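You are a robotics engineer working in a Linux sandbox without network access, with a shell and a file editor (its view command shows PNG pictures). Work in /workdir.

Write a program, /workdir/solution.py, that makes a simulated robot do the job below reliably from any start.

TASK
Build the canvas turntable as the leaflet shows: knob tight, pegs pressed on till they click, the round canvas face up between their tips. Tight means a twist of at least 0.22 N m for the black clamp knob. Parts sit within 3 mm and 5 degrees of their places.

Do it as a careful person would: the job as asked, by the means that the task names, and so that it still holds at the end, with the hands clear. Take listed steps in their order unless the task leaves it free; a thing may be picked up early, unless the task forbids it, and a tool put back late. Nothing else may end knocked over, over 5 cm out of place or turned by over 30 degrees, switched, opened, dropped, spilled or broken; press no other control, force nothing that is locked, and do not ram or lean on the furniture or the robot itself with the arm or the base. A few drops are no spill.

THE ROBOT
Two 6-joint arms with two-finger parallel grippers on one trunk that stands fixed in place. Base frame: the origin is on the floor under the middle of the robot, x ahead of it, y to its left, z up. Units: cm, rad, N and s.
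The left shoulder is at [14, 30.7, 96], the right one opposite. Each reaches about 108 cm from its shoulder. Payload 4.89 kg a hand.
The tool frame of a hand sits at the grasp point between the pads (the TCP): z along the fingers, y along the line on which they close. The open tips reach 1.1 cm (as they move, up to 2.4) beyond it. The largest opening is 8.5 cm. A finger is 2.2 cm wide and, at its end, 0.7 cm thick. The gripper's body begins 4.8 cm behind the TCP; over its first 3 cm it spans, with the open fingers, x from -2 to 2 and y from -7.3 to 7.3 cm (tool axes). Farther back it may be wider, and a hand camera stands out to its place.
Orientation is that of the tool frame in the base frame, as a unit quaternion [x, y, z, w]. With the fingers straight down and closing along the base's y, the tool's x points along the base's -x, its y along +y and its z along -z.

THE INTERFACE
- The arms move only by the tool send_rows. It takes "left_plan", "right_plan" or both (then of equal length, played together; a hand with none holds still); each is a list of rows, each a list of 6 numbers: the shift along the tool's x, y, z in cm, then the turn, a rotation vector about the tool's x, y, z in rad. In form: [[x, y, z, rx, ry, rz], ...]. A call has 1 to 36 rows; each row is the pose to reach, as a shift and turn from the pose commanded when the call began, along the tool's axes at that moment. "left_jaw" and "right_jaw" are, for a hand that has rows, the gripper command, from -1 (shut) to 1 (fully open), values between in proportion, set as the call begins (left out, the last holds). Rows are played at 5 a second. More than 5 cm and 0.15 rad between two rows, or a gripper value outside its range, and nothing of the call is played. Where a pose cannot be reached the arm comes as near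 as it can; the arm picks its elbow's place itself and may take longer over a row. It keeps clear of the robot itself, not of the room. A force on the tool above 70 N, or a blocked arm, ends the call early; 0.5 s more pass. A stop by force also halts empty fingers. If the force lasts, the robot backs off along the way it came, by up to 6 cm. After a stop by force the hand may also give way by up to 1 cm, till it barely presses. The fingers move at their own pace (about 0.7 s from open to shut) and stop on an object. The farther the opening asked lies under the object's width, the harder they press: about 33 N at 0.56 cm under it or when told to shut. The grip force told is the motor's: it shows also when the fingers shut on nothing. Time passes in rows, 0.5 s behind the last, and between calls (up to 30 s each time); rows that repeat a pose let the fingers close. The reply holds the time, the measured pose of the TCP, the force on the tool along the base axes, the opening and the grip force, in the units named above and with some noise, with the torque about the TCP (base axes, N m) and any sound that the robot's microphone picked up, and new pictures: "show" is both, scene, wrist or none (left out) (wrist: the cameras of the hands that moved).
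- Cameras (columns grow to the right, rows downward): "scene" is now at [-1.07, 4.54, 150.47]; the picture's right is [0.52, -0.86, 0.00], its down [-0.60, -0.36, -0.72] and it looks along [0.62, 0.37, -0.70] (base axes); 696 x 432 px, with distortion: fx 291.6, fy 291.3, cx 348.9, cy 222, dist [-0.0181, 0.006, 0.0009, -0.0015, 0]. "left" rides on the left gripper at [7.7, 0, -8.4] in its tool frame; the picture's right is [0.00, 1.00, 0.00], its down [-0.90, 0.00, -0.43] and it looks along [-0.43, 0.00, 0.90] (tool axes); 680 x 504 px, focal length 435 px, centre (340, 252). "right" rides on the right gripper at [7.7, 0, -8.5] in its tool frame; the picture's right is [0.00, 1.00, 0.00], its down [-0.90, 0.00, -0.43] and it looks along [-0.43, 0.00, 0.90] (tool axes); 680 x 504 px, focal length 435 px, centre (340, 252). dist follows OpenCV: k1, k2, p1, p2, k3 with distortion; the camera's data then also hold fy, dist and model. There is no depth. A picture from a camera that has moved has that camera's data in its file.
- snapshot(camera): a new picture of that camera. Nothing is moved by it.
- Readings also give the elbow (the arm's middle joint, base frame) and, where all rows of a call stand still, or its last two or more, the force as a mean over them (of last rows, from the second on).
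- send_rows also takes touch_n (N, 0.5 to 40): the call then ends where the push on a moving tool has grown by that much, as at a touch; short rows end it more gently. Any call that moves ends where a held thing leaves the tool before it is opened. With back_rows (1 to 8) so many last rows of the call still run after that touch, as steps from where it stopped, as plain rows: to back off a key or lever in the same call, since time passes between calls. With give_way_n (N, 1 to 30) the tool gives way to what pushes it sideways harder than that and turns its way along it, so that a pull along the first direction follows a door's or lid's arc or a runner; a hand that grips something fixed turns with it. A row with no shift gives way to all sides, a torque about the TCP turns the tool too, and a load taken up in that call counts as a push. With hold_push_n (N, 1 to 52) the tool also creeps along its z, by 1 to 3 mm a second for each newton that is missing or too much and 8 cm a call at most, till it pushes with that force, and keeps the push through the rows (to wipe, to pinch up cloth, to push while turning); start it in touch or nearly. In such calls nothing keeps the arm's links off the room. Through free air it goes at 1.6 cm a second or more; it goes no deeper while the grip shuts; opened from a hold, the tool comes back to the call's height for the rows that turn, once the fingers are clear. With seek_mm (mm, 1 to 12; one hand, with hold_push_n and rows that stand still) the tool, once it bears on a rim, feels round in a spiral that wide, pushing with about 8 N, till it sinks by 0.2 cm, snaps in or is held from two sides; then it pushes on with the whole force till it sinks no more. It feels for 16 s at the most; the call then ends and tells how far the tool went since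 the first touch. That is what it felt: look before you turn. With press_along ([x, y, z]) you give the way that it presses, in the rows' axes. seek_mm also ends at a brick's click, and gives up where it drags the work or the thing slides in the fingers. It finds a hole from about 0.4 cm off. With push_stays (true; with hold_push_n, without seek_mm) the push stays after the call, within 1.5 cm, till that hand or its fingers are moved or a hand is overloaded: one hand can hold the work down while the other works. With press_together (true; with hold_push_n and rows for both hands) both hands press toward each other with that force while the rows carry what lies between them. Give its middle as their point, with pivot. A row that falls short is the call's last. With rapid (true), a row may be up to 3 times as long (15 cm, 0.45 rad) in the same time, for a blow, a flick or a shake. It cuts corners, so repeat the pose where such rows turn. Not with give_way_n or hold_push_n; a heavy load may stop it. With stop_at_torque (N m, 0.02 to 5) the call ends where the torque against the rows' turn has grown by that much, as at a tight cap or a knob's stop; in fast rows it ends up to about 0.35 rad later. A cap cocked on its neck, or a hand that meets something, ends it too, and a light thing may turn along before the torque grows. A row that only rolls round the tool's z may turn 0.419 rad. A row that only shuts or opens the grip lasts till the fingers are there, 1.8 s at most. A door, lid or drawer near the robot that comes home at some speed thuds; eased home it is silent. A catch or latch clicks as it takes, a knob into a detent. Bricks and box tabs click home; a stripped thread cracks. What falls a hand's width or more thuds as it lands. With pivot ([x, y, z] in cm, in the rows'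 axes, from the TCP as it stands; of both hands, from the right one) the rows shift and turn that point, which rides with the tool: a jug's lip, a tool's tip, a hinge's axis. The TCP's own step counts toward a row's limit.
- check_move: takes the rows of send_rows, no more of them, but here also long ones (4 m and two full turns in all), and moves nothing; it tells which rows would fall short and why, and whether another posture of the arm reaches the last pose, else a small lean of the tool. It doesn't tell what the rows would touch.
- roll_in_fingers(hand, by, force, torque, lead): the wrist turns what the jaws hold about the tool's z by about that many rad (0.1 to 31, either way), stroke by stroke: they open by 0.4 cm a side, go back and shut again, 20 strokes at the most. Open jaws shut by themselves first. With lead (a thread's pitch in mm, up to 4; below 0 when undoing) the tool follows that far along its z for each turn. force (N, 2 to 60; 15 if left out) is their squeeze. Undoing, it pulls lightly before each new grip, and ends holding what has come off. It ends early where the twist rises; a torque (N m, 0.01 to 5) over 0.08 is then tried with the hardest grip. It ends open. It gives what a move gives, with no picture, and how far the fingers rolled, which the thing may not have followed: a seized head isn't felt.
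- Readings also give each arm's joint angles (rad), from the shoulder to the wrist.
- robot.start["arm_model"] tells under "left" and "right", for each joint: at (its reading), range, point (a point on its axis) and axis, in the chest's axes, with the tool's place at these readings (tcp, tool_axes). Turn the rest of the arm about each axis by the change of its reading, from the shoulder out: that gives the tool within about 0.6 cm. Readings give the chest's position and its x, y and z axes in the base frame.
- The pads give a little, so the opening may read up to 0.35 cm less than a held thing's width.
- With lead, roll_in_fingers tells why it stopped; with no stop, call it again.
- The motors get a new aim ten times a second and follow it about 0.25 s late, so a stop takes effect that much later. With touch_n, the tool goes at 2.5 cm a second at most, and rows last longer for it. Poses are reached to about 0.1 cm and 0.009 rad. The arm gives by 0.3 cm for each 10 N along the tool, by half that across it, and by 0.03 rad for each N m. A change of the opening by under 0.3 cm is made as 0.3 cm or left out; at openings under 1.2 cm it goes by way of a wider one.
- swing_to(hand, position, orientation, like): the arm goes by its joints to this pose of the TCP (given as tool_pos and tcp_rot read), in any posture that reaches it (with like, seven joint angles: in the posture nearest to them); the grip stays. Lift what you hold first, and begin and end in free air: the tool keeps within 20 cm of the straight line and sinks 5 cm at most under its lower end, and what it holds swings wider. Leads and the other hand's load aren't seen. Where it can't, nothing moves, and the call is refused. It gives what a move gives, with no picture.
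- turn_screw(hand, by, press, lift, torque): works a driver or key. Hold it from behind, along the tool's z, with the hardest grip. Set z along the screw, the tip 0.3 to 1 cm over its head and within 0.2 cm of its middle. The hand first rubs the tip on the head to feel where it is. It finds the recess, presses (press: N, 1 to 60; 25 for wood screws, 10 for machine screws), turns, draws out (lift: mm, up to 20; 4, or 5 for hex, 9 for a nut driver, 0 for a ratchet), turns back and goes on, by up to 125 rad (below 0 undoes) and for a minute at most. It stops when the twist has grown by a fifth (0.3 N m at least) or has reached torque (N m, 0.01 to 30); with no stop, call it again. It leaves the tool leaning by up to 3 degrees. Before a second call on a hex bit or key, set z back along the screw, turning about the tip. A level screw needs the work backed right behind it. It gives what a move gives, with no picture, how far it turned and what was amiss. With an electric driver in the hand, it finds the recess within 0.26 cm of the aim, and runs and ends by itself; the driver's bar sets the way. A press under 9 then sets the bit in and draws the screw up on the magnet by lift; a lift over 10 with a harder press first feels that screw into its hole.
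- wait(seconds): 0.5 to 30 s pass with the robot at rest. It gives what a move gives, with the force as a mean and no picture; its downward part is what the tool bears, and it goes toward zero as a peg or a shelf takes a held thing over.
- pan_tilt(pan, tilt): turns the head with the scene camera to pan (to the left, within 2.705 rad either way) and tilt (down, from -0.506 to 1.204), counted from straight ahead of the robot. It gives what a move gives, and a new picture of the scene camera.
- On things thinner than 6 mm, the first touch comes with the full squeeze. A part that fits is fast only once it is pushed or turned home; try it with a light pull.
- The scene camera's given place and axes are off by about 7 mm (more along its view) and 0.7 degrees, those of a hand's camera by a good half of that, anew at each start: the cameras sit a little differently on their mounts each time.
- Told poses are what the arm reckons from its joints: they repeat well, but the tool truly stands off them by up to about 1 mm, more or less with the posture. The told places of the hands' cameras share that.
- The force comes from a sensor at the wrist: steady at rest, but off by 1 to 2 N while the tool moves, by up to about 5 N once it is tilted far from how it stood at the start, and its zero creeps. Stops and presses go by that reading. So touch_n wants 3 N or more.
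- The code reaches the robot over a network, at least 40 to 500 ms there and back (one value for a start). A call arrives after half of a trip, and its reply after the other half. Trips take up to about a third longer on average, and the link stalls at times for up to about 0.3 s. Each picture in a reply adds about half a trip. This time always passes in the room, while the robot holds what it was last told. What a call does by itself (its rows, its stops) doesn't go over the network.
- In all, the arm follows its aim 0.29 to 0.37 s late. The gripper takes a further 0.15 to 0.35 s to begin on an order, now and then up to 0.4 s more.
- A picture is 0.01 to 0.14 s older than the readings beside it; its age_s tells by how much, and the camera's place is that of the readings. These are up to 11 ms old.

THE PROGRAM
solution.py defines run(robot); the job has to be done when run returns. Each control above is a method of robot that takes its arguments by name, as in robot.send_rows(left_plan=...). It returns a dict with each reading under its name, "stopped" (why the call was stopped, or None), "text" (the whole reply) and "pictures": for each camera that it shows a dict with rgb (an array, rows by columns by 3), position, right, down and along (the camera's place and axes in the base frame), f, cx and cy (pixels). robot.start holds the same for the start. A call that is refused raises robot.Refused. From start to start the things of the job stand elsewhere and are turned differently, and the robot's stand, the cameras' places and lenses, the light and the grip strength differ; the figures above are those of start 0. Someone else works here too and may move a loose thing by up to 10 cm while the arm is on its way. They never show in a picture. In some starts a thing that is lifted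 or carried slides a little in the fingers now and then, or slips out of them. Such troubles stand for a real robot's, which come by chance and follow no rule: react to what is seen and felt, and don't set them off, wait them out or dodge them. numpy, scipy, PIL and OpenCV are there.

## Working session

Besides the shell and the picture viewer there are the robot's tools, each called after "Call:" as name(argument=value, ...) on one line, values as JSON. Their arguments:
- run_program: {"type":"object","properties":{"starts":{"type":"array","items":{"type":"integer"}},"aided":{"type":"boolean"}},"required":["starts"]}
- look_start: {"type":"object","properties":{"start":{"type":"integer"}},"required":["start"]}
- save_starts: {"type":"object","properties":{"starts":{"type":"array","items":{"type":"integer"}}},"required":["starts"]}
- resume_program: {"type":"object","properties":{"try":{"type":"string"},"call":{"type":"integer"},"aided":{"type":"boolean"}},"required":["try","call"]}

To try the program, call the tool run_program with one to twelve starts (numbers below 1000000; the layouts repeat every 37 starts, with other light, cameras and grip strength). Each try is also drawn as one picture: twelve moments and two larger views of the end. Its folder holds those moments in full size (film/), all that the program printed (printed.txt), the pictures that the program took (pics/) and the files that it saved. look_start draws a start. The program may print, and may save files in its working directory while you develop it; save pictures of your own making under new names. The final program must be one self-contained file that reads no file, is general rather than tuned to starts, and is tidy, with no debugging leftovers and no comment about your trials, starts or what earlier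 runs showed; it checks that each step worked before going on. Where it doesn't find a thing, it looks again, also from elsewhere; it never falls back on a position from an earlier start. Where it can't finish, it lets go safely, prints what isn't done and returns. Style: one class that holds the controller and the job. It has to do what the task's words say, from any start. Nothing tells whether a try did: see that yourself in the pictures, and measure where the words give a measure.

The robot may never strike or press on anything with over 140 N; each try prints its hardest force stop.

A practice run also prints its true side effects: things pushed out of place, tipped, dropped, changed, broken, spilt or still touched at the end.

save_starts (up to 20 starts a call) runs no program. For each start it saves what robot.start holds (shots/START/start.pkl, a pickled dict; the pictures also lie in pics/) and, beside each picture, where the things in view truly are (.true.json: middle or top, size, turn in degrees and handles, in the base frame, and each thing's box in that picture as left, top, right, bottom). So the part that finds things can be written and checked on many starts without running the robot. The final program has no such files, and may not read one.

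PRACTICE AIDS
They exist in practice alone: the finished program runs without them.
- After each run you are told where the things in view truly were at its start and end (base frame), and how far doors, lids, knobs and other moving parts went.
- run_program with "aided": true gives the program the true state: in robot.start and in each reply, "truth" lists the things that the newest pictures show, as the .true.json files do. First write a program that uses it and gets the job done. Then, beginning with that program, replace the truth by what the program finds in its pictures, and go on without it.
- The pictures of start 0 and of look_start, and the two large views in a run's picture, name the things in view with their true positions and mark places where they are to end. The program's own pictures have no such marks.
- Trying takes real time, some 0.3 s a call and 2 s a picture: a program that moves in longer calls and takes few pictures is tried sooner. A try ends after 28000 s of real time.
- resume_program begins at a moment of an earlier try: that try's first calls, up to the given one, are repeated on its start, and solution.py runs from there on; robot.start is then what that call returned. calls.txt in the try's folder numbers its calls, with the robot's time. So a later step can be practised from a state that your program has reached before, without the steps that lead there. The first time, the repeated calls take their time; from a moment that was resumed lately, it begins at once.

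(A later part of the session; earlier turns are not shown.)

```bash
cd /workdir && sed -n 1,560p src/b_job.py
```

```text
def camera_mount(views):
    """The camera's true pose as seen from its told one, from several views of the laid-out arms."""
    marks = np.array([[x, y, 0.8] for x in (-2.5, 4.0) for y in (-0.8, 0.8)])
    rest, mount, error = PARTS["arm"].rest, np.eye(4), np.inf
    for _ in range(2):
        arms, sightings = [], []
        for view in views:
            view.camera = view.told @ mount
            for _, pose in detect(view, "arm", rest):
                same = [i for i, arm in enumerate(arms) if gap(arm[:3, 3], pose[:3, 3]) < 1.6
                        and abs(wrap(yaw_of(arm) - yaw_of(pose))) < 0.1]
                if not same:
                    arms.append(pose)
                sightings.append((view, (same or [len(arms) - 1])[0],
                                  project(view, carry(pose, marks))))
        if len(sightings) < len(arms) + len(views):
            break

        def misses(values):
            terms = [values[:3] / 2, values[3:6] / 0.035]
            for view, index, pixels in sightings:
                view.camera = view.told @ nudged(np.eye(4), values[:6])
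                x, y, yaw = values[6 + 3 * index:9 + 3 * index]
                terms.append((project(view, carry(upright((x, y, rest), yaw), marks)) - pixels).ravel())
            return np.concatenate(terms)

        guess = np.r_[np.zeros(6), np.ravel([(*arm[:2, 3], yaw_of(arm)) for arm in arms])]
        solved = least_squares(misses, guess, loss="soft_l1", f_scale=0.4, x_scale="jac")
        mount, error = nudged(np.eye(4), solved.x[:6]), np.median(np.abs(solved.fun[6:]))
    return mount, error


# --------------------------------------------------------------------------------------------- job

STEPS = ("washer", "bearing", "platter") + 4 * ("arm",) + ("ring", "knob") + 4 * ("peg",) + ("canvas",)
KNOB_TWIST, KNOB_HEIGHT, THREAD_PITCH = 0.34, 83.2, 0.125
CROSSWISE = -0.4  # A part whose axis has a larger cosine with the fingers can't be stood up.
ARM_SPAN, WALL = 80.5, 25.5  # How far the wrist may go from the shoulder, and to the left of the rails.
STILL = [0.0] * 6


def hold_for(name, pose, axes):
    """How fingers with these axes hold a part: by its sides as usual, or in one of the other ways."""
    along, _, up = np.abs(axes[:, 1] @ pose[:3, :3])
    if name in ("arm", "peg") and up > 0.7:
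        return ARM_FACES if name == "arm" else PEG_ENDS
    return ARM_STUD if name == "arm" and along > 0.5 else PARTS[name].hold


def middle_of(name, pose):
    return carry(pose, PARTS[name].hold.middle)


def row_of(step):
    rotation = Rotation.from_matrix(step[:3, :3]).as_rotvec()
    return np.r_[step[:3, 3], rotation * (np.linalg.norm(rotation) > 1e-4)]


class TurntableBuilder:
    """Moves the two arms, keeps track of what the camera has seen, and builds the turntable."""

    def __init__(self, robot):
        self.robot = robot
        self.tools, self.clicked = {}, False
        self.held = self.lost = None
        self.take(robot.start)
        self.offset = robot.start["pictures"]["left"]["position"] - carry(self.tool, CAMERA_PLACE)
        self.mount = np.eye(4)
        self.bases = {hand: np.array(robot.start["arm_model"][hand]["point"][0], float)
                      for hand in self.tools}
        self.shoulder = self.bases["left"] + robot.start["chest position"]
        self.to_do = list(STEPS)
        self.loose = {name: [] for name in STEPS}
        self.stand = None
        self.pieces = [("foot", 0.0, 0.0, 0.0)]
        self.steadying = False
        self.rack = self.rails = self.homes = None
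        self.blocked = []
        self.idle_force = 0.0
        self.canvas_aim = np.zeros(3)

    # Moving

    @property
    def tool(self):
        return self.tools["left"]

    def take(self, reply):
        """Notes the readings of a reply; interrupts the work if they show that a part is lost."""
        self.reading = reply
        self.clicked |= any(line.startswith("heard") and ("snap" in line or "click" in line)
                            for line in reply["text"].splitlines())
        for hand in ("left", "right"):
            self.tools[hand] = pose_of(reply[hand + "_tool_pos"],
                                       Rotation.from_quat(reply[hand + "_tcp_rot"]).as_matrix())
        if self.held and (reply["left_opening"] < max(self.held.hold.width - 0.6, 0.12)
                          or "left the tool" in str(reply.get("stopped"))):
            name, self.lost, self.held = self.held.name, self.tool @ self.held.grip, None
            raise InterruptedError(f"The {name} slipped from the fingers.")

    def send(self, rows, hand="left", opening=None, **options):
        """Plays rows; tells whether the call was stopped."""
        options[hand + "_plan"] = [[float(value) for value in row] for row in rows]
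        if opening is not None:
            options[hand + "_jaw"] = float(np.clip(opening / 4.25 - 1, -1, 1))
        self.take(self.robot.send_rows(**options))
        return bool(self.reading["stopped"])

    def play(self, path, hand="left", opening=None, **options):
        """Takes a hand through the poses in as few calls as may be; tells whether it was stopped."""
        while path:
            back, rows = np.linalg.inv(self.tools[hand]), []
            path = stretch(self.tools[hand], path[0], 4.5)[:-1] + path
            while path and len(rows) < 36 and (not rows or np.linalg.norm(rows[-1][3:]) < 2.9):
                rows.append(row_of(back @ path[0]))
                path = path[1:]
            if self.send(rows, hand, opening, **options):
                return True
        return False

    def move(self, goal, step=4.0, hand="left", opening=None, **options):
        """A straight move that comes to rest at its goal; tells whether it was stopped."""
        path = stretch(self.tools[hand], goal, step) + [goal] * 2
        return self.play(path, hand, opening, **options)

    def set_opening(self, opening, hand="left"):
        self.send([STILL], hand, opening)

    def easy_heading(self, point):
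        """The heading at which the left wrist is in the middle of its range over this point."""
        x, y = point[:2] - self.bases["left"][:2]
        return np.arctan2(y, x) + np.arcsin(13.3 / max(np.hypot(x, y), 20))

    def wrist_turn(self, point, heading):
        return wrap(heading - self.easy_heading(point))

    def hand_at(self, tool, opening):
        return hand_balls(tool, opening, unit(self.easy_heading(backed(tool, 24.2)[:3, 3]) + np.pi / 2))

    def overreach(self, tool):
        """The level shift by which a tool pose lies beyond the left arm's reach or too near the wall."""
        wrist = self.hand_at(tool, 0)[-3:, :3]
        x, y, z = wrist[-1] - self.shoulder
        shift = max(np.hypot(x, y) - np.sqrt(ARM_SPAN ** 2 - z ** 2), 0) * unit(np.arctan2(y, x))
        if self.rails is not None:
            shift += max(carry(np.linalg.inv(self.rails), wrist)[:, 1].max() - WALL, 0) * self.rails[:3, 1]
        return shift

    def way_to(self, goal):
        """The path over everything to a fingers-down pose, the way round that the wrist allows."""
        start = self.tool
        reach = max(self.held.grip[2, 3] + 0.5, 2.4) if self.held else 2.4
        level = max(81.8, self.top_height()) + 2.2 + reach
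        if gap(start[:3, 3], goal[:3, 3]) < 1.0 and min(tilt_of(start), tilt_of(goal)) > 3:
            level = min(level, max(start[2, 3], goal[2, 3]))
        joints = self.reading["left_joint angles"]
        now = joints[6] - joints[0]
        now += wrap(yaw_of(start) + np.pi - now)
        then = self.easy_heading(goal[:3, 3]) + self.wrist_turn(goal[:3, 3], yaw_of(goal) + np.pi)
        (out, up), (near, over) = way_up(start, level), way_up(goal, level)
        path = (stretch(start, out, 3) + stretch(out, up, 3) + stretch(up, over, 4, then - now)
                + stretch(over, near, 3) + stretch(near, goal, 3) + [goal] * 2)
        return [pose_of(-self.overreach(pose)) @ pose for pose in path]

    def can_reach(self, goal):
        """Whether the left arm gets to a pose; the robot is asked if the fingers lean there."""
        if goal[2, 2] < -0.95:
            return True
        rows = [row_of(np.linalg.inv(self.tool) @ pose).tolist() for pose in self.way_to(goal)[::-3][::-1]]
        return "fall short" not in self.robot.check_move(left_plan=rows[-36:])["text"]

    def travel(self, goal, opening=None, **options):
        """Goes over everything to a fingers-down pose; tells whether it got there."""
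        self.fingers_down_again()
        for _ in range(3):
            path = self.way_to(goal)
            if (self.play(path, opening=opening, **options) or np.linalg.norm(self.reading["left_ft_force"]) > 15
                    or np.linalg.norm(self.tool[:3, 3] - path[-1][:3, 3]) < 0.8):
                break
        return np.linalg.norm(self.tool[:3, 3] - goal[:3, 3]) < 0.8

    def swing(self, goal, posture):
        self.take(self.robot.swing_to(
            hand="left", position=goal[:3, 3].tolist(), like=posture,
            orientation=Rotation.from_matrix(goal[:3, :3]).as_quat().tolist()))

    def push(self, force, rows=5, goal=None, **options):
        """Presses straight down with this force, and makes a small step to a goal meanwhile."""
        row = STILL if goal is None else row_of(np.linalg.inv(self.tool) @ goal)
        self.send([row] * rows, hold_push_n=force, press_along=(-UP @ self.tool[:3, :3]).tolist(), **options)

    def ease_off(self):
        """Takes away the push that the arm's spring still holds."""
        for _ in range(4):
            force = self.reading["left_ft_force"][2] - self.idle_force
            if force < 2.5:
                break
            self.play([raised(self.tool, 0.032 * force)] * 3)

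    def park_right_hand(self):
        goal = pose_of(self.bases["right"] + (36, 20, 108), fingers_down(0))
        self.move(goal, hand="right")

    # Seeing

    def look(self):
        picture = self.robot.snapshot(camera="left")["pictures"]["left"]
        view = view_of(picture, self.offset, self.mount, self.reading["left_opening"])
        self.tools["left"] = view.tool
        return view

    def built(self, pieces=None):
        """The model of the turntable so far, in the frame of its stand."""
        return joined(*((PARTS[name].shape, *place) for name, *place in pieces or self.pieces))

    def has(self, name):
        return sum(piece[0] == name for piece in self.pieces)

    def top_height(self):
        return TABLE + max(post[4] for post in self.built().posts) + (1.0 if self.has("peg") else 0.2)

    def in_work_zone(self, pose):
        """Whether this lies beside or before the foot, and not toward the leaflet behind it."""
        foot = self.stand[:3, 3]
        outward = unit(np.arctan2(foot[1], foot[0]))
        return (pose[:3, 3] - foot) @ outward < 19 and gap(pose[:3, 3], foot) < 56

    def before_table(self, pose):
        """Whether this lies well before both boards, where the table has ended."""
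        return (np.linalg.inv(self.rack) @ pose)[0, 3] < -27 and (np.linalg.inv(self.rails) @ pose)[0, 3] < -11

    def missing(self, name):
        return len(self.loose[name]) < self.to_do.count(name)

    def record(self, view, wanted=None, hints=()):
        """Brings the places of the loose parts up to date with a picture."""
        before = list(view.blockers)
        for name in set(self.to_do):
            part = PARTS[name]
            if wanted and name != wanted and part.face[1] > 5:
                continue
            view.blockers = before + [(self.built(), self.stand)]
            if self.rack is not None and name != "canvas":
                view.blockers += [(RACK, self.rack)]
                view.blockers += [(PARTS["canvas"].shape, pose) for pose in self.loose["canvas"]]
            heights = {part.rest, BOARD, TABLE} if name == wanted else {part.rest}
            found = sorted((entry for height in heights for entry in detect(view, name, height)),
                           key=lambda entry: -entry[0])
            circle = np.array([(part.face[1] + 3 * (name == "arm")) * unit(angle) + part.face[2] * UP
                               for angle in np.arange(0, 6.28, 0.4)])
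            unseen = [pose for pose in self.loose[name] if not in_sight(view, carry(pose, circle)).all()]
            self.loose[name] = []
            self.note(name, [pose for _, pose in found] + unseen)
            if name == wanted and self.missing(name):
                self.note(name, self.askew(view, name, hints)[:1])
        view.blockers = before

    def askew(self, view, name, hints):
        """Poses of a part of this kind that isn't yet known and doesn't lie as it was laid out."""
        known = [(kind, pose) for kind, places in self.loose.items() for pose in places]
        known += [(piece[0], self.place_of(piece)) for piece in self.pieces if piece[0] == name]
        known = [(PARTS[kind].shape, pose) for kind, pose in known if PARTS[kind].face[1] < 5]
        return [pose for pose in detect_askew(view, name, known, list(hints))
                if self.in_work_zone(pose) and not self.before_table(pose)]

    def note(self, name, poses):
        for pose in poses:
            if self.in_work_zone(pose) and all(gap(pose[:3, 3], other[:3, 3]) > 2.1
                                               for other in self.loose[name]):
                self.loose[name].append(pose)

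    def forget(self, name, pose):
        self.loose[name] = [other for other in self.loose[name] if gap(other[:3, 3], pose[:3, 3]) > 2]

    def overlook(self, point):
        """A picture from high above a point of the table."""
        heading = np.arctan2(point[1], point[0])
        self.travel(viewpoint(np.r_[point[:2], TABLE], heading, 46, 5, -0.2), opening=8.5)
        return self.look()

    def spots_round(self, point):
        """Spots over the table, beside a point and before it, as the robot sees it."""
        outward = np.arctan2(point[1], point[0])
        return [point + ahead * unit(outward) + aside * unit(outward + np.pi / 2) for ahead, aside in
                ((-2, -22), (-2, 24), (0, 0), (-14, 0), (-12, -36), (-12, 36), (8, 14), (6, -12))]

    def find_foot(self):
        """Looks for the foot where the head faces the table, and round there."""
        scene = self.robot.start["pictures"]["scene"]
        eye, along = np.asarray(scene["position"]), np.asarray(scene["along"])
        aim = eye + along * (TABLE - eye[2]) / along[2]
        aim[:2] *= min(1, 80 / np.hypot(*aim[:2]))
        for spot in [aim] + self.spots_round(aim):
            found = detect(self.overlook(spot), "foot", TABLE)
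            if found:
                self.stand = upright(np.r_[found[0][1][:2, 3], TABLE])
                return
        raise RuntimeError("the foot isn't to be seen")

    def survey(self):
        """Finds all parts from above, and calibrates the camera on the arms."""
        views = []
        for spot in self.spots_round(self.stand[:3, 3]):
            views.append(self.overlook(spot))
            self.record(views[-1])
            if all(len(places) >= STEPS.count(name) for name, places in self.loose.items()):
                break
        if len(self.loose["arm"]) < 2 or not self.loose["peg"] or not self.loose["canvas"]:
            raise RuntimeError("the parts aren't to be seen")
        self.calibrate()
        for view in views:
            view.camera = view.told @ self.mount
            self.record(view)
        pegs = np.median([pose[:3, 3] for pose in self.loose["peg"]], 0)
        canvas = self.loose["canvas"][0][:3, 3]
        self.rack = upright(np.r_[canvas[:2], TABLE], np.arctan2(*(canvas - pegs)[1::-1]))
        arms = [carry(pose, (0.9, 0, 0)) for pose in self.loose["arm"]]
        lengthwise = yaw_of(self.rack) + np.median([wrap(yaw_of(pose) - yaw_of(self.rack), np.pi)
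                                                    for pose in self.loose["arm"]])
        self.rails = upright(np.r_[np.median(arms, 0)[:2], TABLE], lengthwise)
        self.homes = {name: list(places) for name, places in self.loose.items()}

    def calibrate(self):
        middle = np.median([pose[:3, 3] for pose in self.loose["arm"]], 0)
        for attempt in range(2):
            views = []
            for swing, height, aside in ((0, 30, -9), (1.3, 32, 0), (2.5, 21, 0), (0.2, 17, 0),
                                         (-1.3, 24, 0), (-2.5, 30, -9)):
                heading = self.easy_heading(middle) + swing - 0.2 * attempt
                point = middle + aside * unit(heading + np.pi / 2)
                self.travel(viewpoint(point, heading, height, 0.27 * height))
                views.append(self.look())
            self.mount, error = camera_mount(views)
            if error < 0.8:
                return
        raise RuntimeError("the hand camera can't be calibrated")

    def follow(self, view, wide=False):
        """Measures where the turntable stands and how its platter is turned; tells whether it could."""
        spins = self.has("platter")
        shape = self.built(self.pieces[3:] if spins else None)
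        twist = 0.1 if spins else 0.0
        guesses = [self.stand]
        if wide:
            name = "platter" if spins else "foot"
            height = PARTS[name].seat or TABLE
            guesses += [upright(np.r_[guess[:2, 3], TABLE], yaw_of(self.stand))
                        for guess in round_guesses(view, name, height)[:3]]
        best, support = None, 0.55
        for guess in guesses:
            if wide and spins:
                guess = best_turn(view, shape, sweep(view, shape, guess, [0.6, 0.6, 0, 0, 0, 0]),
                                  2 * np.pi if self.has("arm") else np.pi / 2)
            pose = sweep(view, shape, guess, [0.7 - 4 * twist] * 2 + [0, 0, 0, twist])
            pose, share = fit(view, shape, pose, [1, 1, 0, 0, 0, twist])
            if share > support:
                best, support = pose, share
        if best is not None:
            self.stand = best
        return best is not None

    def shows(self, view, piece):
        """1 if the picture shows this piece in its place, -1 if it shows the place empty, else 0."""
        part, pose = PARTS[piece[0]], self.place_of(piece)
        if not in_sight(view, carry(pose, [part.face[2] * UP]))[0]:
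            return 0
        return np.sign(match(view, part.shape, sweep(view, part.shape, pose, [0.2, 0.2, 0, 0, 0, 0])) - 0.42)

    def settle_quarter(self, view):
        """Takes the platter's quarter turn that puts its arms or pegs where they show; tells if it is clear."""
        pieces = [piece for piece in self.pieces if piece[0] == ("peg" if self.has("peg") else "arm")]
        if not pieces:
            return True
        seen = [self.shows(view, (*pieces[0][:3], row)) for row in ROWS]
        taken = np.isin(ROWS, [piece[3] for piece in pieces])
        votes = [np.roll(taken, quarters) @ seen for quarters in range(4)]
        self.stand = self.stand @ upright((0, 0, 0), QUARTERS[np.argmax(votes)])
        return seen.count(0) < 2

    def look_at_turntable(self, heading, aim=(0, 0, 0)):
        """Looks at the turntable, and at the held part; gives the picture once the platter rests."""
        height = 22 if self.has("platter") else 20
        ahead = -0.3 if self.held and self.held.name == "platter" else 5
        doubtful = False
        for attempt in range(6):
            point = carry(self.stand, 0.5 * np.asarray(aim))
            point[2] = 81.2 if self.has("platter") else 78.4
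            if attempt in (2, 4):
                self.travel(viewpoint(point, heading + 0.3 * attempt - 0.9, 40, 2 * ahead - 1))
            else:
                self.travel(viewpoint(point, heading, height, ahead))
            view, before = self.look(), self.stand
            view.blockers += [(PARTS[name].shape, pose) for name, places in self.loose.items()
                              for pose in places if gap(pose[:3, 3], self.stand[:3, 3]) < 10]
            if self.held:
                self.measure_grip(view)
            if self.follow(view) or self.follow(view, wide=True):
                clear = self.settle_quarter(view)
                spin = abs(wrap(yaw_of(before) - yaw_of(self.stand)))
                doubtful = (doubtful or spin > 0.3) and not clear and attempt < 2
                if (attempt not in (2, 4) and not doubtful and spin < 0.04
                        and gap(before[:3, 3], self.stand[:3, 3]) < 1.5):
                    return view
        raise RuntimeError("the turntable isn't to be seen at rest")

    def measure_grip(self, view):
        """Measures how the held part sits between the fingers; tells whether it could."""
        held = self.held
        shape, expected = PARTS[held.name].shape, view.tool @ held.grip
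        twist = 0.02 if held.name in ("arm", "platter") else 0.0
        if held.name == "canvas":
            free = [0, 0, 0.1, 0.005, 0.005, 0]
            flat = view.tool @ self.canvas_grip(held.grip[:3, 3])
            pose = sweep(view, CANVAS_RIM, flat, [0, 0, 0.25, 0.008, 0.008, 0])
            pose = between_ends(view, fit(view, CANVAS_RIM, pose, free)[0])
            pose, support = fit(view, CANVAS_RIM, pose, free)
            sure = support > 0.25
        else:
            free = [0.5, 0.2, 0.5, 0.01, 0.1, twist]
            pose = sweep(view, shape, expected, [0.4, 0.2, 0, 0, 0, 0])
            pose, _ = fit(view, shape, pose, [0.5, 0.2, 0, 0, 0, twist])
            slid, support = fit(view, shape, pose, free)
            change = np.linalg.inv(pose) @ slid
            if abs(change[2, 3]) > 0.14 or tilt_of(change) > 0.045:
                pose = slid
            for tilts in ([0.0], np.linspace(-0.6, 0.6, 13)):
                for tilt in tilts if support < 0.6 else ():
                    trial = turned(expected, tilt * expected[:3, 1], carry(expected, held.hold.middle))
                    trial = sweep(view, shape, trial, [1.2, 0, 0.9, 0, 0, 0])
                    trial, share = fit(view, shape, trial, free)
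                    if share > support + 0.03:
                        pose, support = trial, share
            sure = support > 0.4
        if sure:
            held.grip = np.linalg.inv(view.tool) @ pose
        view.blockers.append((shape, view.tool @ held.grip))
        return sure

    # Picking up

    def turn_of(self, pose):
        """Parts are taken from the turntable outward; one that lies askew off it waits for more room."""
        distance = gap(pose[:3, 3], self.stand[:3, 3])
        return tilt_of(pose) > 0.3 and distance > 12, distance

    def beside_foot(self, point):
        return point[2] < 78 and 5 < gap(point, self.stand[:3, 3]) < 13

    def facing(self, point):
        """The heading for a look at a point; under the turntable's arms the camera sees from outside."""
        x, y, _ = self.stand[:3, 3] - point
        return np.arctan2(y, x) if self.beside_foot(point) else self.easy_heading(point)

    def peer(self, point, heading, height, ahead, opening=None):
        """A picture of a point from close by, with the fingers clear of the turntable."""
        goal = viewpoint(point, heading, height, 10 if self.beside_foot(point) else ahead)
        if gap(goal[:3, 3], self.stand[:3, 3]) < 17:
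            goal[2, 3] = max(goal[2, 3], self.top_height() + 3)
        self.travel(goal, opening)
        return self.look()

    def find(self, name):
        """Looks at a loose part from close by, searching first for one that has gone astray."""
        part = PARTS[name]
        height, ahead = (29, 6.5) if part.face[1] > 5 else (21, 5.5)
        spots = self.spots_round(self.stand[:3, 3])
        point = self.homes[name][0][:3, 3] if self.homes[name] else self.rack[:3, 3]
        if self.lost is not None:
            point, self.lost = self.lost[:3, 3], None
            spots = [point, point + (-9, 6, 0), point + (5, -10, 0)] + spots
        misses = 0
        while misses < 5:
            if self.missing(name) and spots:
                self.record(self.overlook(spots.pop(0)), name)
            elif self.loose[name]:
                pose = min(self.loose[name], key=self.turn_of)
                point = middle_of(name, pose) - part.hold.middle
                heading = self.facing(point) + (0, 0.7, -0.7, 1.4, -1.4)[misses]
                if name != "canvas" and tilt_of(pose) < 0.05 and not misses and not self.beside_foot(point):
                    heading = yaw_of(self.grasps(name, pose)[0][0]) + np.pi
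                view = self.peer(point, heading, height, ahead, part.hold.span if name != "canvas" else 8.5)
                self.forget(name, pose)
                remembered = list(self.loose[name])
                self.record(view, name, [pose])
                for other in self.loose[name]:
                    if gap(middle_of(name, other), point) < 3 and all(other is not old for old in remembered):
                        return self.settled(view, name, other)
                spots, misses = [point] + spots, misses + 1
            elif part.face[1] < 5 and gap(point, self.rack[:3, 3]) < 20 and self.shift_canvas():
                spots = [carry(self.rack, (-10, 0, 0))]
            else:
                break
        raise LookupError(f"The {name} isn't to be found.")

    def settled(self, view, name, pose):
        """A part's pose measured again; one that doesn't lie as it was laid out takes a second picture."""
        part = PARTS[name]
        best = levelled(view, name, pose, part.rest)
        self.forget(name, pose)
        if (tilt_of(pose) > 0.07 or abs(pose[2, 3] - part.rest) > 0.7
                or all(gap(best[:3, 3], home[:3, 3]) > 0.6 for home in self.homes[name])):
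            view.blockers.append((self.built(), self.stand))
            point = middle_of(name, pose) - part.hold.middle
            guesses = [guess for guess in self.askew(view, name, [pose]) if gap(guess[:3, 3], point) < 6]
            heading = self.facing(point)
            heading -= np.copysign(0.8 if self.beside_foot(point) else 1.2,
                                   wrap(yaw_of(view.tool) + np.pi - heading))
            second = self.peer(point, heading, view.camera[2, 3] - point[2], 8)
            second.blockers += view.blockers[1:]
            best = seen_twice(view, second, name, guesses[:5] + [pose])
        self.loose[name].append(best)
        return best

    def ranked(self, name, place, tools, openings, costs):
        """Tool poses at a part's place with the room on their way in, those that keep clear first."""
        things = [(self.built(), self.stand), (RACK, self.rack), (BOUNDS, self.rack), (RAILS, self.rails)]
        things += [(PARTS[kind].shape, pose) for kind, places in self.loose.items() for pose in places
                   if kind != name or gap(pose[:3, 3], place[:3, 3]) > 2]
        balls = np.array([[self.hand_at(backed(tool, back), opening) for back in (0, 2.5, 5, 8.5)]
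                          for tool, opening in zip(tools, openings)])
        centres, radii = balls[..., :3].reshape(-1, 3), balls[..., 3].ravel()
        room = [distance_to(shape, carry(np.linalg.inv(pose), centres)) for shape, pose in things]
        room.append(np.where(radii > 0, centres[:, 2] - BOARD, 2))
        room.append(np.hypot(*(centres - self.bases["left"])[:, :2].T) - 6)
        room = (np.min(room, 0) - radii).reshape(len(tools), -1).min(1)
        worth = np.minimum(room, 2) - costs - 10 * (room < 0.15)
        for index, tool in enumerate(tools):
            wrist = abs(self.wrist_turn(tool[:3, 3], yaw_of(tool) + np.pi))
            worth[index] -= 0.3 * wrist + 20 * (wrist > 2.75 - 0.5 * (np.pi - tilt_of(tool)))
            worth[index] -= 20 * self.overreach(backed(tool, 4)).any()
            for other in self.blocked:
                if gap(other[:3, 3], tool[:3, 3]) < 2 and abs(other[:3, 1] @ tool[:3, 1]) > 0.85:
                    worth[index] -= 1.5 + 1.5 * (other[:3, 0] @ tool[:3, 0] > 0.97)
        return [(tools[index], room[index]) for index in np.argsort(-worth, kind="stable")]

    def first_in_reach(self, choices):
        return next((choice for choice in choices if self.can_reach(choice[0])), choices[0])

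    def grasp_at(self, name, pose, axes):
        """The tool pose with these axes that pinches the part and keeps the tips off the ground."""
        hold = hold_for(name, pose, axes)
        tips = carry(pose, hold.middle) + hold.depth * axes[:, 2]
        lowest = extent(PARTS[name].shape, pose)[0][2]
        floor = max(lowest + (min(hold.tips, 0.08) if pose[2, 3] == PARTS[name].rest else 0.1),
                    (BOARD if lowest > BOARD - 0.3 else TABLE) + 0.08)
        corner = tips[2] - np.abs(axes[2, :2]) @ (1.1, hold.width / 2 + 1)
        return backed(pose_of(tips + max(floor - corner, 0) * UP, axes), finger_reach(hold.width))

    def grasps(self, name, pose):
        """The ways to take a part, along its axis if that can be done, else leaning; the best first."""
        count = {"arm": 2, "platter": 4}.get(name, 24)
        if count == 24:
            way = np.arctan2(pose[2, 1], pose[2, 0]) if tilt_of(pose) > 0.02 else (
                self.easy_heading(pose[:3, 3]) - yaw_of(pose))
            pose = pose @ upright((0, 0, 0), way)
        ways = []
        for lean in (0, 0.6, -0.6, -0.8, -1.0)[:1 if name == "platter" else 5]:
            for heading in 2 * np.pi * np.arange(count) / count:
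```

```bash
cd /workdir && sed -n 561,1152p src/b_job.py
```

```text
                axes = pose[:3, :3] @ fingers_down(heading, lean)
                if axes[2, 2] < -0.5:
                    ways.append((axes, 4 * (lean != 0) + abs(lean) + 5 * abs(axes[2, 1])))
        if name == "peg" and tilt_of(pose) > 1.2:
            ways += [(fingers_down(np.arctan2(*pose[1::-1, 2]) + quarter, lean), 8 + abs(lean))
                     for quarter in QUARTERS for lean in (0, 0.5, -0.5, -0.8, -1.0)]
        if name == "arm" and tilt_of(pose) < 0.9:
            ways += [(pose[:3, :3] @ fingers_down(side * heading), 7) for side in (-1, 1)
                     for heading in (0.8, np.pi / 2, 2.3)]
        elif name == "arm":
            roll = max(QUARTERS[1:], key=lambda angle: pose[2, :3] @ turn((angle, 0, 0))[:, 2])
            rolled = pose[:3, :3] @ turn((roll, 0, 0))
            ways = [(rolled @ fingers_down(heading, lean), 2 * (lean < 0)) for heading in (0, np.pi)
                    for lean in ((0.7, -0.9) if abs(pose[2, 1]) < 0.7 else (0,))]
        ways = ways or [(fingers_down(heading, lean), 10 * abs(unit(heading + np.pi / 2) @ pose[:3, 2]))
                        for heading in np.arange(0, 6.2, np.pi / 12) for lean in (0.65, -0.9)]
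        return self.ranked(name, pose, [self.grasp_at(name, pose, axes) for axes, _ in ways],
                           [hold_for(name, pose, axes).span for axes, _ in ways],
                           np.array([cost for _, cost in ways]))

    def grasp(self, name):
        """Closes the fingers on a loose part; tells whether it got that far."""
        part, pose = PARTS[name], self.find(name)
        goal, room = self.first_in_reach(self.grasps(name, pose))
        hold = hold_for(name, pose, goal[:3, :3])
        refusals = sum(gap(other[:3, 3], goal[:3, 3]) < 1 for other in self.blocked)
        if (room < 0.15 or refusals > 1) and self.make_room(name, pose):
            return False
        if name != "arm":
            pose = pose @ upright((0, 0, 0), yaw_of(np.linalg.inv(pose) @ goal) + np.pi)
        if self.travel(backed(goal, 3.5), hold.span - np.clip(0.6 - 2 * room, 0, 0.8),
                       **{"touch_n": 9} if room < 0.15 or pose[2, 3] != part.rest else {}):
            view = self.look()
            view.blockers += [(self.built(), self.stand), (RACK, self.rack)]
            slack, height = float(tilt_of(pose) > 0), pose[2, 3]
            pose = sweep(view, part.shape, pose, [0.3, 0.3, 0.3 * slack, 0, 0, 0])
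            pose, support = fit(view, part.shape, pose, [1, 1, 0.3 * slack, 0.03 * slack, 0.03 * slack,
                                                         0.03 * (name in ("arm", "platter"))])
            if support < 0.45:
                return False
            pose = at_height(view, pose, height)
            goal = self.grasp_at(name, pose, self.tool[:3, :3])
            if self.move(goal, 0.5, touch_n=5):
                self.move(backed(self.tool, 0.1))
        if np.linalg.norm(self.tool[:3, 3] - goal[:3, 3]) > 0.3 + 0.6 * hold.depth:
            self.blocked.append(goal)
            self.move(backed(self.tool, 3.5))
            return False
        self.set_opening(0)
        grip = np.linalg.inv(self.tool) @ pose
        grip[1, 3] -= carry(grip, hold.middle)[1]
        self.held = SimpleNamespace(name=name, grip=grip, hold=hold)
        self.forget(name, pose)
        return True

    def vacant(self, names, but=None):
        """The places where parts of these kinds were laid out and nothing lies now, but one part."""
        taken = [pose[:3, 3] for places in self.loose.values() for pose in places if pose is not but]
        return [home for name in names for home in self.homes[name]
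                if all(gap(home[:3, 3], point) > 3.5 for point in taken)]

    def room_along(self, name, pose):
        """The room, up to 1, for a grasp with which a part that lies so can be stood up."""
        tool, room = self.grasps(name, pose)[0]
        return min(room, 1) * (tool[:3, 2] @ pose[:3, 2] < CROSSWISE)

    def set_down(self):
        """Stands the held part on a vacant place to be taken anew.

        One that is held crosswise is laid there, or tipped as far toward face up as the hand can lean.
        """
        name, grip = self.held.name, self.held.grip
        crosswise = grip[2, 2] > CROSSWISE
        attitude = pose_of(axes=self.carried[:3, :3]) if crosswise else np.eye(4)
        homes = self.vacant([name] + ["bearing", "ring", "knob"] * int(crosswise)) or self.homes[name]
        if crosswise and (name == "arm" or grip[2, 2] > 0.5):
            way = np.cross(-grip[2, :3], UP)
            tilt = 0.82 if self.held.hold is ARM_FACES else 1.27 if name == "arm" else np.pi / 2
            attitude = pose_of(axes=turn(tilt * way / np.linalg.norm(way)))
            if name == "arm":
                homes = [self.rails @ upright((9, 0, BOARD - TABLE), np.pi / 2)]
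        step = np.pi if name == "arm" and not crosswise else np.pi / 12
        places = []
        for home, yaw in product(homes, np.arange(0, 6.28, step)):
            pose = home @ upright((0, 0, 0), yaw) @ attitude
            wanted, now = extent(PARTS[name].shape, home), extent(PARTS[name].shape, pose)
            shift = np.r_[np.mean(wanted, 0)[:2] - np.mean(now, 0)[:2], wanted[0][2] - now[0][2]]
            places.append(pose_of(shift) @ pose)
        costs = [-3 * self.room_along(name, place) if crosswise and name != "arm" else 0 for place in places]
        goal, _ = self.first_in_reach(self.ranked(name, self.stand, [self.holding(place) for place in places],
                                                  [self.held.hold.span] * len(places), np.array(costs)))
        self.travel(raised(goal, 3))
        self.move(raised(goal, -0.4), 0.3, touch_n=4)
        self.release()
        self.loose[name].append(goal @ grip)
        self.move(backed(self.tool, 5), 1.5)

    def make_room(self, name, pose):
        """Frees a part that the fingers can't get round; tells whether it tried."""
        if gap(pose[:3, 3], self.rack[:3, 3]) < 12 and self.shift_canvas():
            return True
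        part = PARTS[name]
        middle = np.mean(extent(part.shape, pose), 0)
        homes = self.vacant([name] if name == "arm" else ["bearing", "ring", "knob"], pose)
        ways = [(np.mean(extent(part.shape, home), 0) - middle) * (1, 1, 0) for home in homes]
        ways = [way for way in ways if np.linalg.norm(way) > 1]
        if (name in ("peg", "platter") or tilt_of(pose) > 0.1 or not ways
                or abs(pose[2, 3] - homes[0][2, 3]) > 0.3):
            return False
        way = min(ways, key=np.linalg.norm)
        way *= min(1, 8 / np.linalg.norm(way))
        heading = np.arctan2(-way[1], -way[0])
        axes = fingers_down(heading, 0.35)
        if name == "arm":
            axes = fingers_down(heading + np.pi * (abs(self.wrist_turn(middle, heading)) > 1.6))
        top = backed(pose_of(np.r_[middle[:2], pose[2, 3] + part.face[2]], axes), finger_reach(0))
        self.travel(backed(top, 2), opening=0)
        self.move(backed(top, -1), 0.3, touch_n=4)
        start = self.tool
        self.play(stretch(start, pose_of(way) @ start, 0.4), hold_push_n=5,
                  press_along=(-UP @ start[:3, :3]).tolist())
        self.move(backed(self.tool, 3), 1.0)
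        self.forget(name, pose)
        self.lost = self.tool
        return True

    def shift_canvas(self):
        """Slides the canvas along its rack, off what lies under it; tells whether it did."""
        if not self.loose["canvas"] or gap(self.loose["canvas"][0][:3, 3], self.rack[:3, 3]) > 2:
            return False
        start, end = (pose_of(carry(self.rack, (along, 0, 7.8)), fingers_down(yaw_of(self.rack)))
                      for along in (-10, -3.4))
        self.travel(raised(start, 2), opening=0)
        self.move(start, 0.5, touch_n=5)
        self.move(end, 0.4, touch_n=10)
        self.move(start, 1.5)
        self.loose["canvas"] = [upright(carry(self.rack, (5.3, 0, PARTS["canvas"].rest - TABLE)))]
        return True

    # Putting on

    def next_piece(self, name):
        """Where the next part of this kind belongs: (name, height, radius, bearing) on the stand."""
        radius = {"arm": ARM_RADIUS, "peg": STUD_RADIUS}.get(name, 0.0)
        taken = [piece[3] for piece in self.pieces if piece[0] == name]
        options = [(name, PARTS[name].seat - TABLE, radius, row)
                   for row in (ROWS if radius else [0.0]) if row not in taken]
        begun = [piece for piece in options if self.held and self.on_pin(piece)]
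        if name == "arm" and not begun:
            back = np.pi * (self.held.grip[0, 0] > 0)
            return min(options, key=lambda piece: abs(self.wrist_turn(
                self.stand[:3, 3], yaw_of(self.stand) + piece[3] + back)))
        return (begun + options)[0]

    def place_of(self, piece):
        """A piece's pose; a peg is turned along its arm, other round parts to a gap between two arms."""
        name, height, radius, bearing = piece
        yaw, between = yaw_of(self.stand) + bearing, self.gap_heading()
        yaw = {"arm": yaw, "peg": between + wrap(yaw - between, np.pi)}.get(name, between)
        return upright(carry(self.stand, radius * unit(bearing) + height * UP), yaw)

    def gap_heading(self):
        easy = self.easy_heading(self.stand[:3, 3])
        return easy + wrap(yaw_of(self.stand) - easy, np.pi / 2)

    def target(self, view, piece):
        """The pose at which the held part has to end; a peg goes by the arm that carries it."""
        seat = self.place_of(piece)
        if piece[0] == "peg":
            arm = self.place_of(("arm", PARTS["arm"].seat - TABLE, ARM_RADIUS, piece[3]))
            view.blockers.append((self.built([p for p in self.pieces if p[0] in ("ring", "knob")]),
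                                  self.stand))
            arm, support = fit(view, PARTS["arm"].shape, arm, [0.1, 0.1, 0, 0, 0, 0.02])
            if support > 0.5:
                seat[:2, 3] = carry(arm, [STUD_RADIUS - ARM_RADIUS, 0, 0])[:2]
        return seat

    def holding(self, pose):
        """The tool pose at which the held part has this pose."""
        return pose @ np.linalg.inv(self.held.grip)

    @property
    def carried(self):
        """The pose of the held part."""
        return self.tool @ self.held.grip

    def on_pin(self, piece):
        """Whether the held part is threaded over its pin."""
        now, seat = self.carried, self.place_of(piece)
        return (gap(now[:3, 3], seat[:3, 3]) < 0.4 and tilt_of(now) < 0.15
                and now[2, 3] < PARTS[piece[0]].pin + 0.1
                and (piece[0] != "arm" or abs(wrap(yaw_of(now) - yaw_of(seat))) < 0.15))

    def thread(self, piece):
        """Brings the held part over its pin and lowers it till it touches; tells whether it got there."""
        part = PARTS[piece[0]]
        heading = yaw_of(self.holding(self.place_of(piece))) + np.pi
        seat = self.target(self.look_at_turntable(heading, piece[2] * unit(piece[3])), piece)
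        for _ in range(3):
            if self.move(self.holding(raised(seat, part.pin + 0.5 - part.seat)), 2.5, touch_n=8):
                return False
            self.measure_grip(self.look())
            now = self.carried
            if gap(now[:3, 3], seat[:3, 3]) < 0.25 and tilt_of(now) < 0.03:
                break
        self.idle_force = self.reading["left_ft_force"][2]
        above = pose_of(np.r_[seat[:2, 3] - now[:2, 3], part.pin - now[2, 3]]) @ self.tool
        depths = np.r_[np.arange(-0.35, 0.6, 0.08), np.arange(0.7, part.pin - part.seat + 0.5, 0.25)]
        self.play([raised(above, -depth) for depth in depths], touch_n=4)
        return True

    def work_down(self, name):
        """Pushes, twists and wiggles the held part down its pin; tells whether it went all the way."""
        part = PARTS[name]
        enough = part.seat + {"washer": 0.5, "peg": 0.5}.get(name, 0.17)
        tries = [(10, 0, 0), (10, 0, 2), (10, 0, 4)]
        if name not in ("arm", "peg"):
            tries = [(5, 0, 0)] + 5 * [(5, 0.11, 0)] + [(8, 0, 2)] + 5 * [(8, -0.11, 0)] + [(10, 0, 4)]
        for force, twist, seek in tries:
            before = self.carried
            if before[2, 3] < enough:
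                break
            self.push(force, goal=turned(self.tool, twist * UP, before[:3, 3]) if twist else None,
                      **{"seek_mm": seek} if seek else {})
            if enough < self.carried[2, 3] < before[2, 3] - 0.3 and name != "peg":
                self.move(raised(self.tool, part.seat - 0.3 - self.carried[2, 3]), 0.25, touch_n=5)
        return (part.seat - 0.25 if name == "peg" else TABLE) < self.carried[2, 3] < enough

    def click_peg(self, piece):
        """Presses the held peg, leaning outward as the platter gives; tells whether it clicked.

        One that stays high has missed its stud.  The fingers slide down a peg's sides at the hardest
        push, which is therefore made on its shoulder.
        """
        peg, axes = self.carried, self.tool[:3, :3]
        lean, pivot = 0.03 * unit(yaw_of(self.stand) + piece[3] + np.pi / 2), np.r_[peg[:2, 3], 79.4]
        self.push(28, rows=6, goal=turned(self.tool, lean, pivot))
        if self.clicked or self.carried[2, 3] > PARTS["peg"].seat + 0.2:
            return self.clicked
        self.push(40, rows=6)
        if not self.clicked:
            self.ease_off()
            self.release()
            self.move(backed(pose_of(carry(peg, 4.2 * UP), axes), finger_reach(1.6)), 1.0)
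            self.set_opening(1.6)
            self.push(4, rows=6)
            self.set_opening(0)
            self.push(50, rows=10, goal=turned(self.tool, lean, pivot))
        return self.clicked

    def count_pegs(self):
        """Puts a peg whose stud is seen to be empty back among the things to do."""
        view = self.look_at_turntable(self.gap_heading())
        for piece in [piece for piece in self.pieces if piece[0] == "peg" and self.shows(view, piece) < 0]:
            self.pieces.remove(piece)
            self.to_do.insert(0, "peg")

    def level_platter(self):
        """Frees a platter that stays tilted from the pressing, by a light push on its highest peg."""
        shape = self.built(self.pieces[3:])
        pegs = [piece for piece in self.pieces if piece[0] == "peg"]
        for force in (4, 7, 10):
            view, pose = self.look_at_turntable(self.gap_heading()), self.stand
            for reaches in ((5, 4, 3, 2), (3, 2, 1.5, 1.5)):
                pose, _ = fit(view, shape, pose, [1, 1, 0.3, 0.03, 0.03, 0.05], reaches)
            if tilt_of(pose) < 0.014:
                break
            highest = self.place_of(max(pegs, key=lambda peg: pose[2, :3] @ unit(peg[3])))
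            top = backed(pose_of(carry(highest, 4.7 * UP), fingers_down(self.gap_heading())), finger_reach(0))
            self.travel(raised(top, 1), opening=0)
            self.move(raised(top, -0.8), 0.2, touch_n=force)
            self.move(raised(top, 2), 1.0)
            self.set_opening(3.8)

    def release(self):
        span, self.held = self.held.hold.span if self.held else 2.5, None
        self.set_opening(span)

    def seated(self, piece):
        """Looks whether the part lies in its place on the turntable, from a second side if need be."""
        name, before, others = piece[0], self.stand, self.built()
        self.pieces.append(piece)
        point = carry(self.stand, 0.5 * piece[2] * unit(piece[3]))
        point[2] = 81.2 if self.has("platter") else 78.4
        lean = 0.1 if name == "peg" else 0.0
        for aside, height in ((0, 22), (0.6, 26)):
            self.travel(viewpoint(point, self.gap_heading() + aside, height, 5))
            view = self.look()
            if self.follow(view) or self.follow(view, wide=True):
                view.blockers.append((others, self.stand))
                seat = self.place_of(piece)
                pose = sweep(view, PARTS[name].shape, seat, [0.1, 0.1, 0, lean, lean, 0])
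                pose, support = fit(view, PARTS[name].shape, pose, [0.2, 0.2, 0.2, 0.03, 0.03, 0.02])
                if (support > 0.45 and gap(pose[:3, 3], seat[:3, 3]) < 0.3 and tilt_of(pose) < 0.07 + lean
                        and abs(pose[2, 3] - seat[2, 3]) < 0.5 and face_colour(view, name, pose) > 0.3):
                    return True
            self.stand = before
        self.lost = self.place_of(self.pieces.pop())
        return False

    def add(self, name):
        """Fetches a part and puts it on; tells whether it is in its place."""
        if not self.grasp(name):
            return False
        piece, self.clicked = self.next_piece(name), False
        threaded = self.on_pin(piece)
        if not threaded:
            self.move(backed(self.tool, 4), 1.0)
            if (not self.measure_grip(self.look()) or self.held.grip[2, 2] > -0.92
                    or self.held.hold is ARM_STUD):
                self.set_down()
                return False
            if name == "platter":
                x, y, _ = self.stand[:3, 3] - self.bases["right"]
                self.stand = upright(self.stand[:3, 3], np.arctan2(y, x) - ROWS[0])
        for _ in range(4):
            if ((threaded or self.thread(piece)) and self.work_down(name)
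                    and (name != "peg" or self.click_peg(piece) or threaded)):
                break
            self.ease_off()
            if not self.held:
                self.release()
                self.lost = self.tool
                return False
            self.move(raised(self.tool, 3), 1.0)
            threaded = False
        else:
            self.set_down()
            return False
        self.ease_off()
        if name == "platter":
            self.stand = upright(self.stand[:3, 3], yaw_of(self.stand) + wrap(
                yaw_of(self.carried) - yaw_of(self.stand), np.pi / 2))
        self.release()
        if name == "knob":
            self.tighten()
            piece = (name, KNOB_HEIGHT - TABLE, 0.0, 0.0)
        return self.seated(piece)

    # The knob

    def steady_platter(self):
        """Sets the right hand's fingers loosely on both sides of the arm that points toward it."""
        x, y, _ = self.stand[:3, 3] - self.bases["right"]
        heading = np.arctan2(y, x) + wrap(yaw_of(self.stand) + ROWS[0] - np.arctan2(y, x), np.pi / 2)
        axes = fingers_down(heading, 0.9)
        tips = np.r_[self.stand[:2, 3], 81.25] - 8.4 * unit(heading)
        goal = pose_of(tips - 2.35 * axes[:, 2], axes)
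        self.steadying = True
        self.move(pose_of(goal[:3, 3] - 16 * unit(heading) + 14 * UP, axes), hand="right", opening=5.0)
        self.move(raised(goal, 3), 2.5, hand="right")
        self.move(goal, 0.5, hand="right", touch_n=5)
        if self.tools["right"][2, 3] > goal[2, 3] + 0.45:
            raise RuntimeError("the right hand can't get at the platter")
        self.set_opening(2.6, "right")

    def free_platter(self):
        if self.steadying:
            self.set_opening(5.0, "right")
            tool = self.tools["right"]
            back = -14 * unit(yaw_of(tool) + np.pi) + 14 * UP
            away = pose_of(tool[:3, 3] + back, tool[:3, :3])
            self.play(stretch(tool, raised(tool, 3), 1.5) + stretch(raised(tool, 3), away), "right")
            self.park_right_hand()
            self.steadying = False

    def roll(self, angle, step, lead=0.0, **options):
        """Turns the tool about its own axis, following a thread; tells whether it was stopped."""
        count = int(np.ceil(abs(angle) / step))
        angles = angle * np.arange(1, count + 1) / count
        return self.send([[0, 0, lead * a / (2 * np.pi), 0, 0, a] for a in angles], **options)

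    def turn_left_over(self):
        """How far the left wrist can still turn clockwise."""
        return self.reading["left_joint angles"][6] + 2.8

    def regrip_knob(self):
        self.set_opening(5.4)
        self.roll(self.turn_left_over() - 5.6, 0.39)
        self.set_opening(0)

    def tighten(self):
        """Screws the knob down, stroke by stroke, until the wrist feels the twist."""
        knob, axis = PARTS["knob"], self.stand[:3, 3]
        height = knob.seat + knob.hold.tips + finger_reach(knob.hold.width)
        self.move(pose_of(np.r_[axis[:2], height], fingers_down(self.gap_heading())), 1.0)
        self.steady_platter()
        self.regrip_knob()
        self.push(5, rows=3)
        for _ in range(14):
            if self.roll(self.turn_left_over(), 0.3, THREAD_PITCH, stop_at_torque=0.15):
                break
            self.regrip_knob()
        else:
            raise RuntimeError("the knob turns without getting tight")
        twist = 0.0
        for _ in range(25):
            if self.turn_left_over() < 0.15:
                self.regrip_knob()
            angle = np.clip(KNOB_TWIST - twist, 0.04, 0.14)
            self.send([[0, 0, 0, 0, 0, angle * share] for share in (0.3, 0.6, 1, 1, 1)])
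            twist = self.reading["left_moment"][2]
            if twist > KNOB_TWIST:
                break
        else:
            raise RuntimeError("the knob doesn't get tight")
        self.set_opening(5.6)
        self.move(raised(self.tool, 5), 2.0)
        self.free_platter()

    # The canvas

    @staticmethod
    def sideways(heading, dip=0.0):
        """Tool axes with one finger above the other, the camera on the right."""
        return fingers_down(heading, np.pi / 2 - dip) @ turn(-np.pi / 2 * UP)

    def canvas_grip(self, middle):
        """The canvas's pose in the tool, flat between the pads, with its middle about here."""
        return pose_of((middle[0], 0.8, middle[2]), self.sideways(0).T)

    def fingers_down_again(self):
        """Draws a level hand back, lifts it and swings it into its usual posture."""
        if abs(self.tool[2, 1]) > 0.8:
            back = backed(self.tool, 4.6)
            high = pose_of(np.r_[back[:2, 3], 99.0], self.sideways(np.arctan2(*back[1::-1, 2]), 0.4))
            self.play(stretch(self.tool, back, 1.0) + stretch(back, high, 2.0) + [high])
            point = np.r_[self.stand[:2, 3], 103.0]
            self.swing(pose_of(point, fingers_down(self.easy_heading(point))),
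                       [-0.35, 0.1, 0, 1.8, 1.9, 1.57, 0])

    def canvas_heading(self):
        """A heading through a gap between two pegs that keeps the wrist away from the trunk."""
        x, y, _ = self.stand[:3, 3] - self.bases["left"]
        wanted = np.arctan2(y, x) + 0.45
        off = wrap(yaw_of(self.stand) - wanted, np.pi / 2)
        return wanted + off - np.clip(off, -0.22, 0.22)

    def canvas_offset(self):
        """Measures from above where the pegs stand, and how far the canvas lies off their middle."""
        canvas = PARTS["canvas"]
        pegs = self.built([piece for piece in self.pieces if piece[0] in ("arm", "peg")])
        for aside in (0, 0.6):
            seat = upright(np.r_[self.stand[:2, 3], canvas.seat])
            self.travel(viewpoint(seat[:3, 3], self.gap_heading() + aside, 32, 3, -0.2), opening=8.5)
            view = self.look()
            view.blockers.append((model([(0, 0, 8.05, -12, 1.6)]), seat))
            stand = sweep(view, pegs, best_turn(view, pegs, self.stand), [0.3, 0.3, 0, 0, 0, 0.05])
            stand, support = fit(view, pegs, stand, [1, 1, 0, 0, 0, 0.1])
            if support > 0.45:
                self.stand, view.blockers[-1] = stand, (pegs, stand)
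                pose = sweep(view, canvas.shape, seat, [0.8, 0.8, 0, 0, 0, 0])
                pose, _ = fit(view, canvas.shape, pose, [1, 1, 0, 0, 0, 0])
                if match(view, canvas.shape, pose) > 0.15 and face_colour(view, "canvas", pose) > 0.4:
                    return (pose[:3, 3] - stand[:3, 3]) * (1, 1, 0)
        return np.full(3, np.inf)

    def pick_canvas(self):
        """Takes the canvas by its faces, from its rack or off the pegs; tells whether it is held."""
        canvas, pose = PARTS["canvas"], self.find("canvas")
        if extent(canvas.shape, pose)[1][2] < canvas.rest:
            raise RuntimeError("the canvas lies flat, where no finger gets under it")
        heading, dip = yaw_of(self.rack) - 0.09, 0.31
        if gap(pose[:3, 3], self.stand[:3, 3]) < 10:
            self.canvas_offset()
            heading, dip = self.canvas_heading(), 0.1
        slope = turn(np.cross(UP, pose[:3, 2]))
        ahead, left = slope @ unit(heading), slope @ unit(heading + np.pi / 2)
        bite = carry(pose, 0.8 * UP) - 6.25 * ahead + 0.5 * left
        goal = backed(pose_of(bite, slope @ self.sideways(heading, max(dip + ahead[2], 0))), 0.75)
        before = pose_of(-4.8 * ahead) @ goal
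        start = np.r_[62.0, bite[1], 104.0]
        self.travel(pose_of(start, fingers_down(self.easy_heading(start))), opening=3.6)
        self.swing(pose_of(np.r_[before[:2, 3], 99.0], self.sideways(heading, 0.31)),
                   [0.15, 0.7, 0, 1.6, 0.5, -2.3, -1.35])
        self.move(raised(before, 3))
        self.move(before, 0.6, touch_n=6)
        view = self.look()
        seen = sweep(view, canvas.shape, pose, [0.5, 0.5, 0.2, 0, 0, 0])
        seen, support = fit(view, canvas.shape, seen, [0.2, 0.2, 0.1, 0.01, 0.01, 0])
        if support < 0.3 or self.move(goal, 0.5, touch_n=6):
            return False
        self.set_opening(0)
        self.held = SimpleNamespace(name="canvas", grip=self.canvas_grip((0.5, 0, 6.8)), hold=canvas.hold)
        self.loose["canvas"] = []
        self.move(backed(pose_of(bite + 3.5 * UP, self.sideways(heading)), 0.75), 0.4)
        return True

    def land_canvas(self, spot):
        """Lowers the held canvas to a spot till it touches; gives how high it stays above it."""
        goal = self.holding(upright(spot, self.canvas_heading()))
        self.play([raised(self.tool, max(goal[2, 3] + 1.5 - self.tool[2, 3], 0))])
        self.move(raised(goal, 1.5), 0.5)
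        self.play([raised(goal, height) for height in np.arange(1.4, -0.6, -0.12)], touch_n=3)
        return self.carried[2, 3] - spot[2]

    def lay_canvas(self):
        """Lowers the held canvas between the tips of the pegs, feeling round if it lands on one."""
        pegs = self.built([piece for piece in self.pieces if piece[0] in ("ring", "knob", "peg")])
        self.move(raised(self.tool, 96 - self.tool[2, 3]), 1.5)
        for height in (8.0, 3.5, 1.8):
            above = np.r_[self.stand[:2, 3], PARTS["canvas"].seat + height]
            self.move(self.holding(upright(above, self.canvas_heading())), 2.5)
            view = self.look()
            self.measure_grip(view)
            stand = sweep(view, pegs, best_turn(view, pegs, self.stand) if height > 5 else self.stand,
                          [0.3, 0.3, 0.2, 0, 0, 0.03])
            stand, support = fit(view, pegs, stand, [1, 1, 0.3, 0, 0, 0.05])
            if support > 0.4:
                self.stand = upright(np.r_[stand[:2, 3], TABLE], yaw_of(stand))
        seat = np.r_[self.stand[:2, 3], PARTS["canvas"].seat] + self.canvas_aim
        spots = [seat] + [seat + radius * unit(yaw_of(self.stand) + angle) for radius in (0.3, 0.6)
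                          for angle in np.pi / 4 * np.array([0, 4, 2, 6, 1, 5, 3, 7])]
        heights = []
        for spot in spots:
            heights.append(self.land_canvas(spot))
            if heights[-1] < 0.55:
                break
        else:
            spot = spots[np.argmin(heights)]
            self.land_canvas(spot)
        for _ in range(4):
            error = (spot - self.carried[:3, 3]) * (1, 1, 0)
            if np.linalg.norm(error) < 0.05:
                break
            self.play([pose_of(error) @ self.tool] * 2)
        self.release()
        self.fingers_down_again()

    def add_canvas(self):
        """Fetches the canvas and lays it on the pegs; tells whether it is in its place."""
        if not self.pick_canvas():
            return False
        self.lay_canvas()
        offset = self.canvas_offset()
        if np.linalg.norm(offset) < 0.23:
            return True
        if np.linalg.norm(offset) < 0.6:
            self.canvas_aim -= 0.7 * offset
        self.lost = self.stand
        return False

    # The whole job

    def attempt(self, name):
        """One try at the next part; after a mishap it looks how the turntable stands now."""
        try:
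            if self.add_canvas() if name == "canvas" else self.add(name):
                return True
        except (InterruptedError, LookupError) as mishap:
            print(mishap)
        if name != "canvas":
            with suppress(RuntimeError):
                self.look_at_turntable(self.gap_heading())
        return False

    def build(self):
        self.park_right_hand()
        self.find_foot()
        self.survey()
        for _ in range(len(STEPS) + 3):
            if self.to_do[0] == "canvas":
                self.level_platter()
                self.count_pegs()
            if not any(self.attempt(self.to_do[0]) for _ in range(12)):
                break
            self.to_do.pop(0)
            if not self.to_do:
                return
        raise RuntimeError(f"the {self.to_do[0]} won't go into its place")

    def let_go(self):
        """Leaves both hands empty and clear of the work."""
        with suppress(InterruptedError):
            if self.held and self.held.name == "canvas":
                self.lay_canvas()
            elif self.held:
                self.set_down()
        self.fingers_down_again()
        self.set_opening(max(self.reading["left_opening"], 5.6))
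        self.move(backed(self.tool, 6))
        self.free_platter()


def run(robot):
    builder = TurntableBuilder(robot)
    try:
        builder.build()
        print("The turntable is built.")
    except Exception as trouble:
        print(f"Stopped: {trouble}. Not done: {', '.join(builder.to_do)}.")
        builder.let_go()
```

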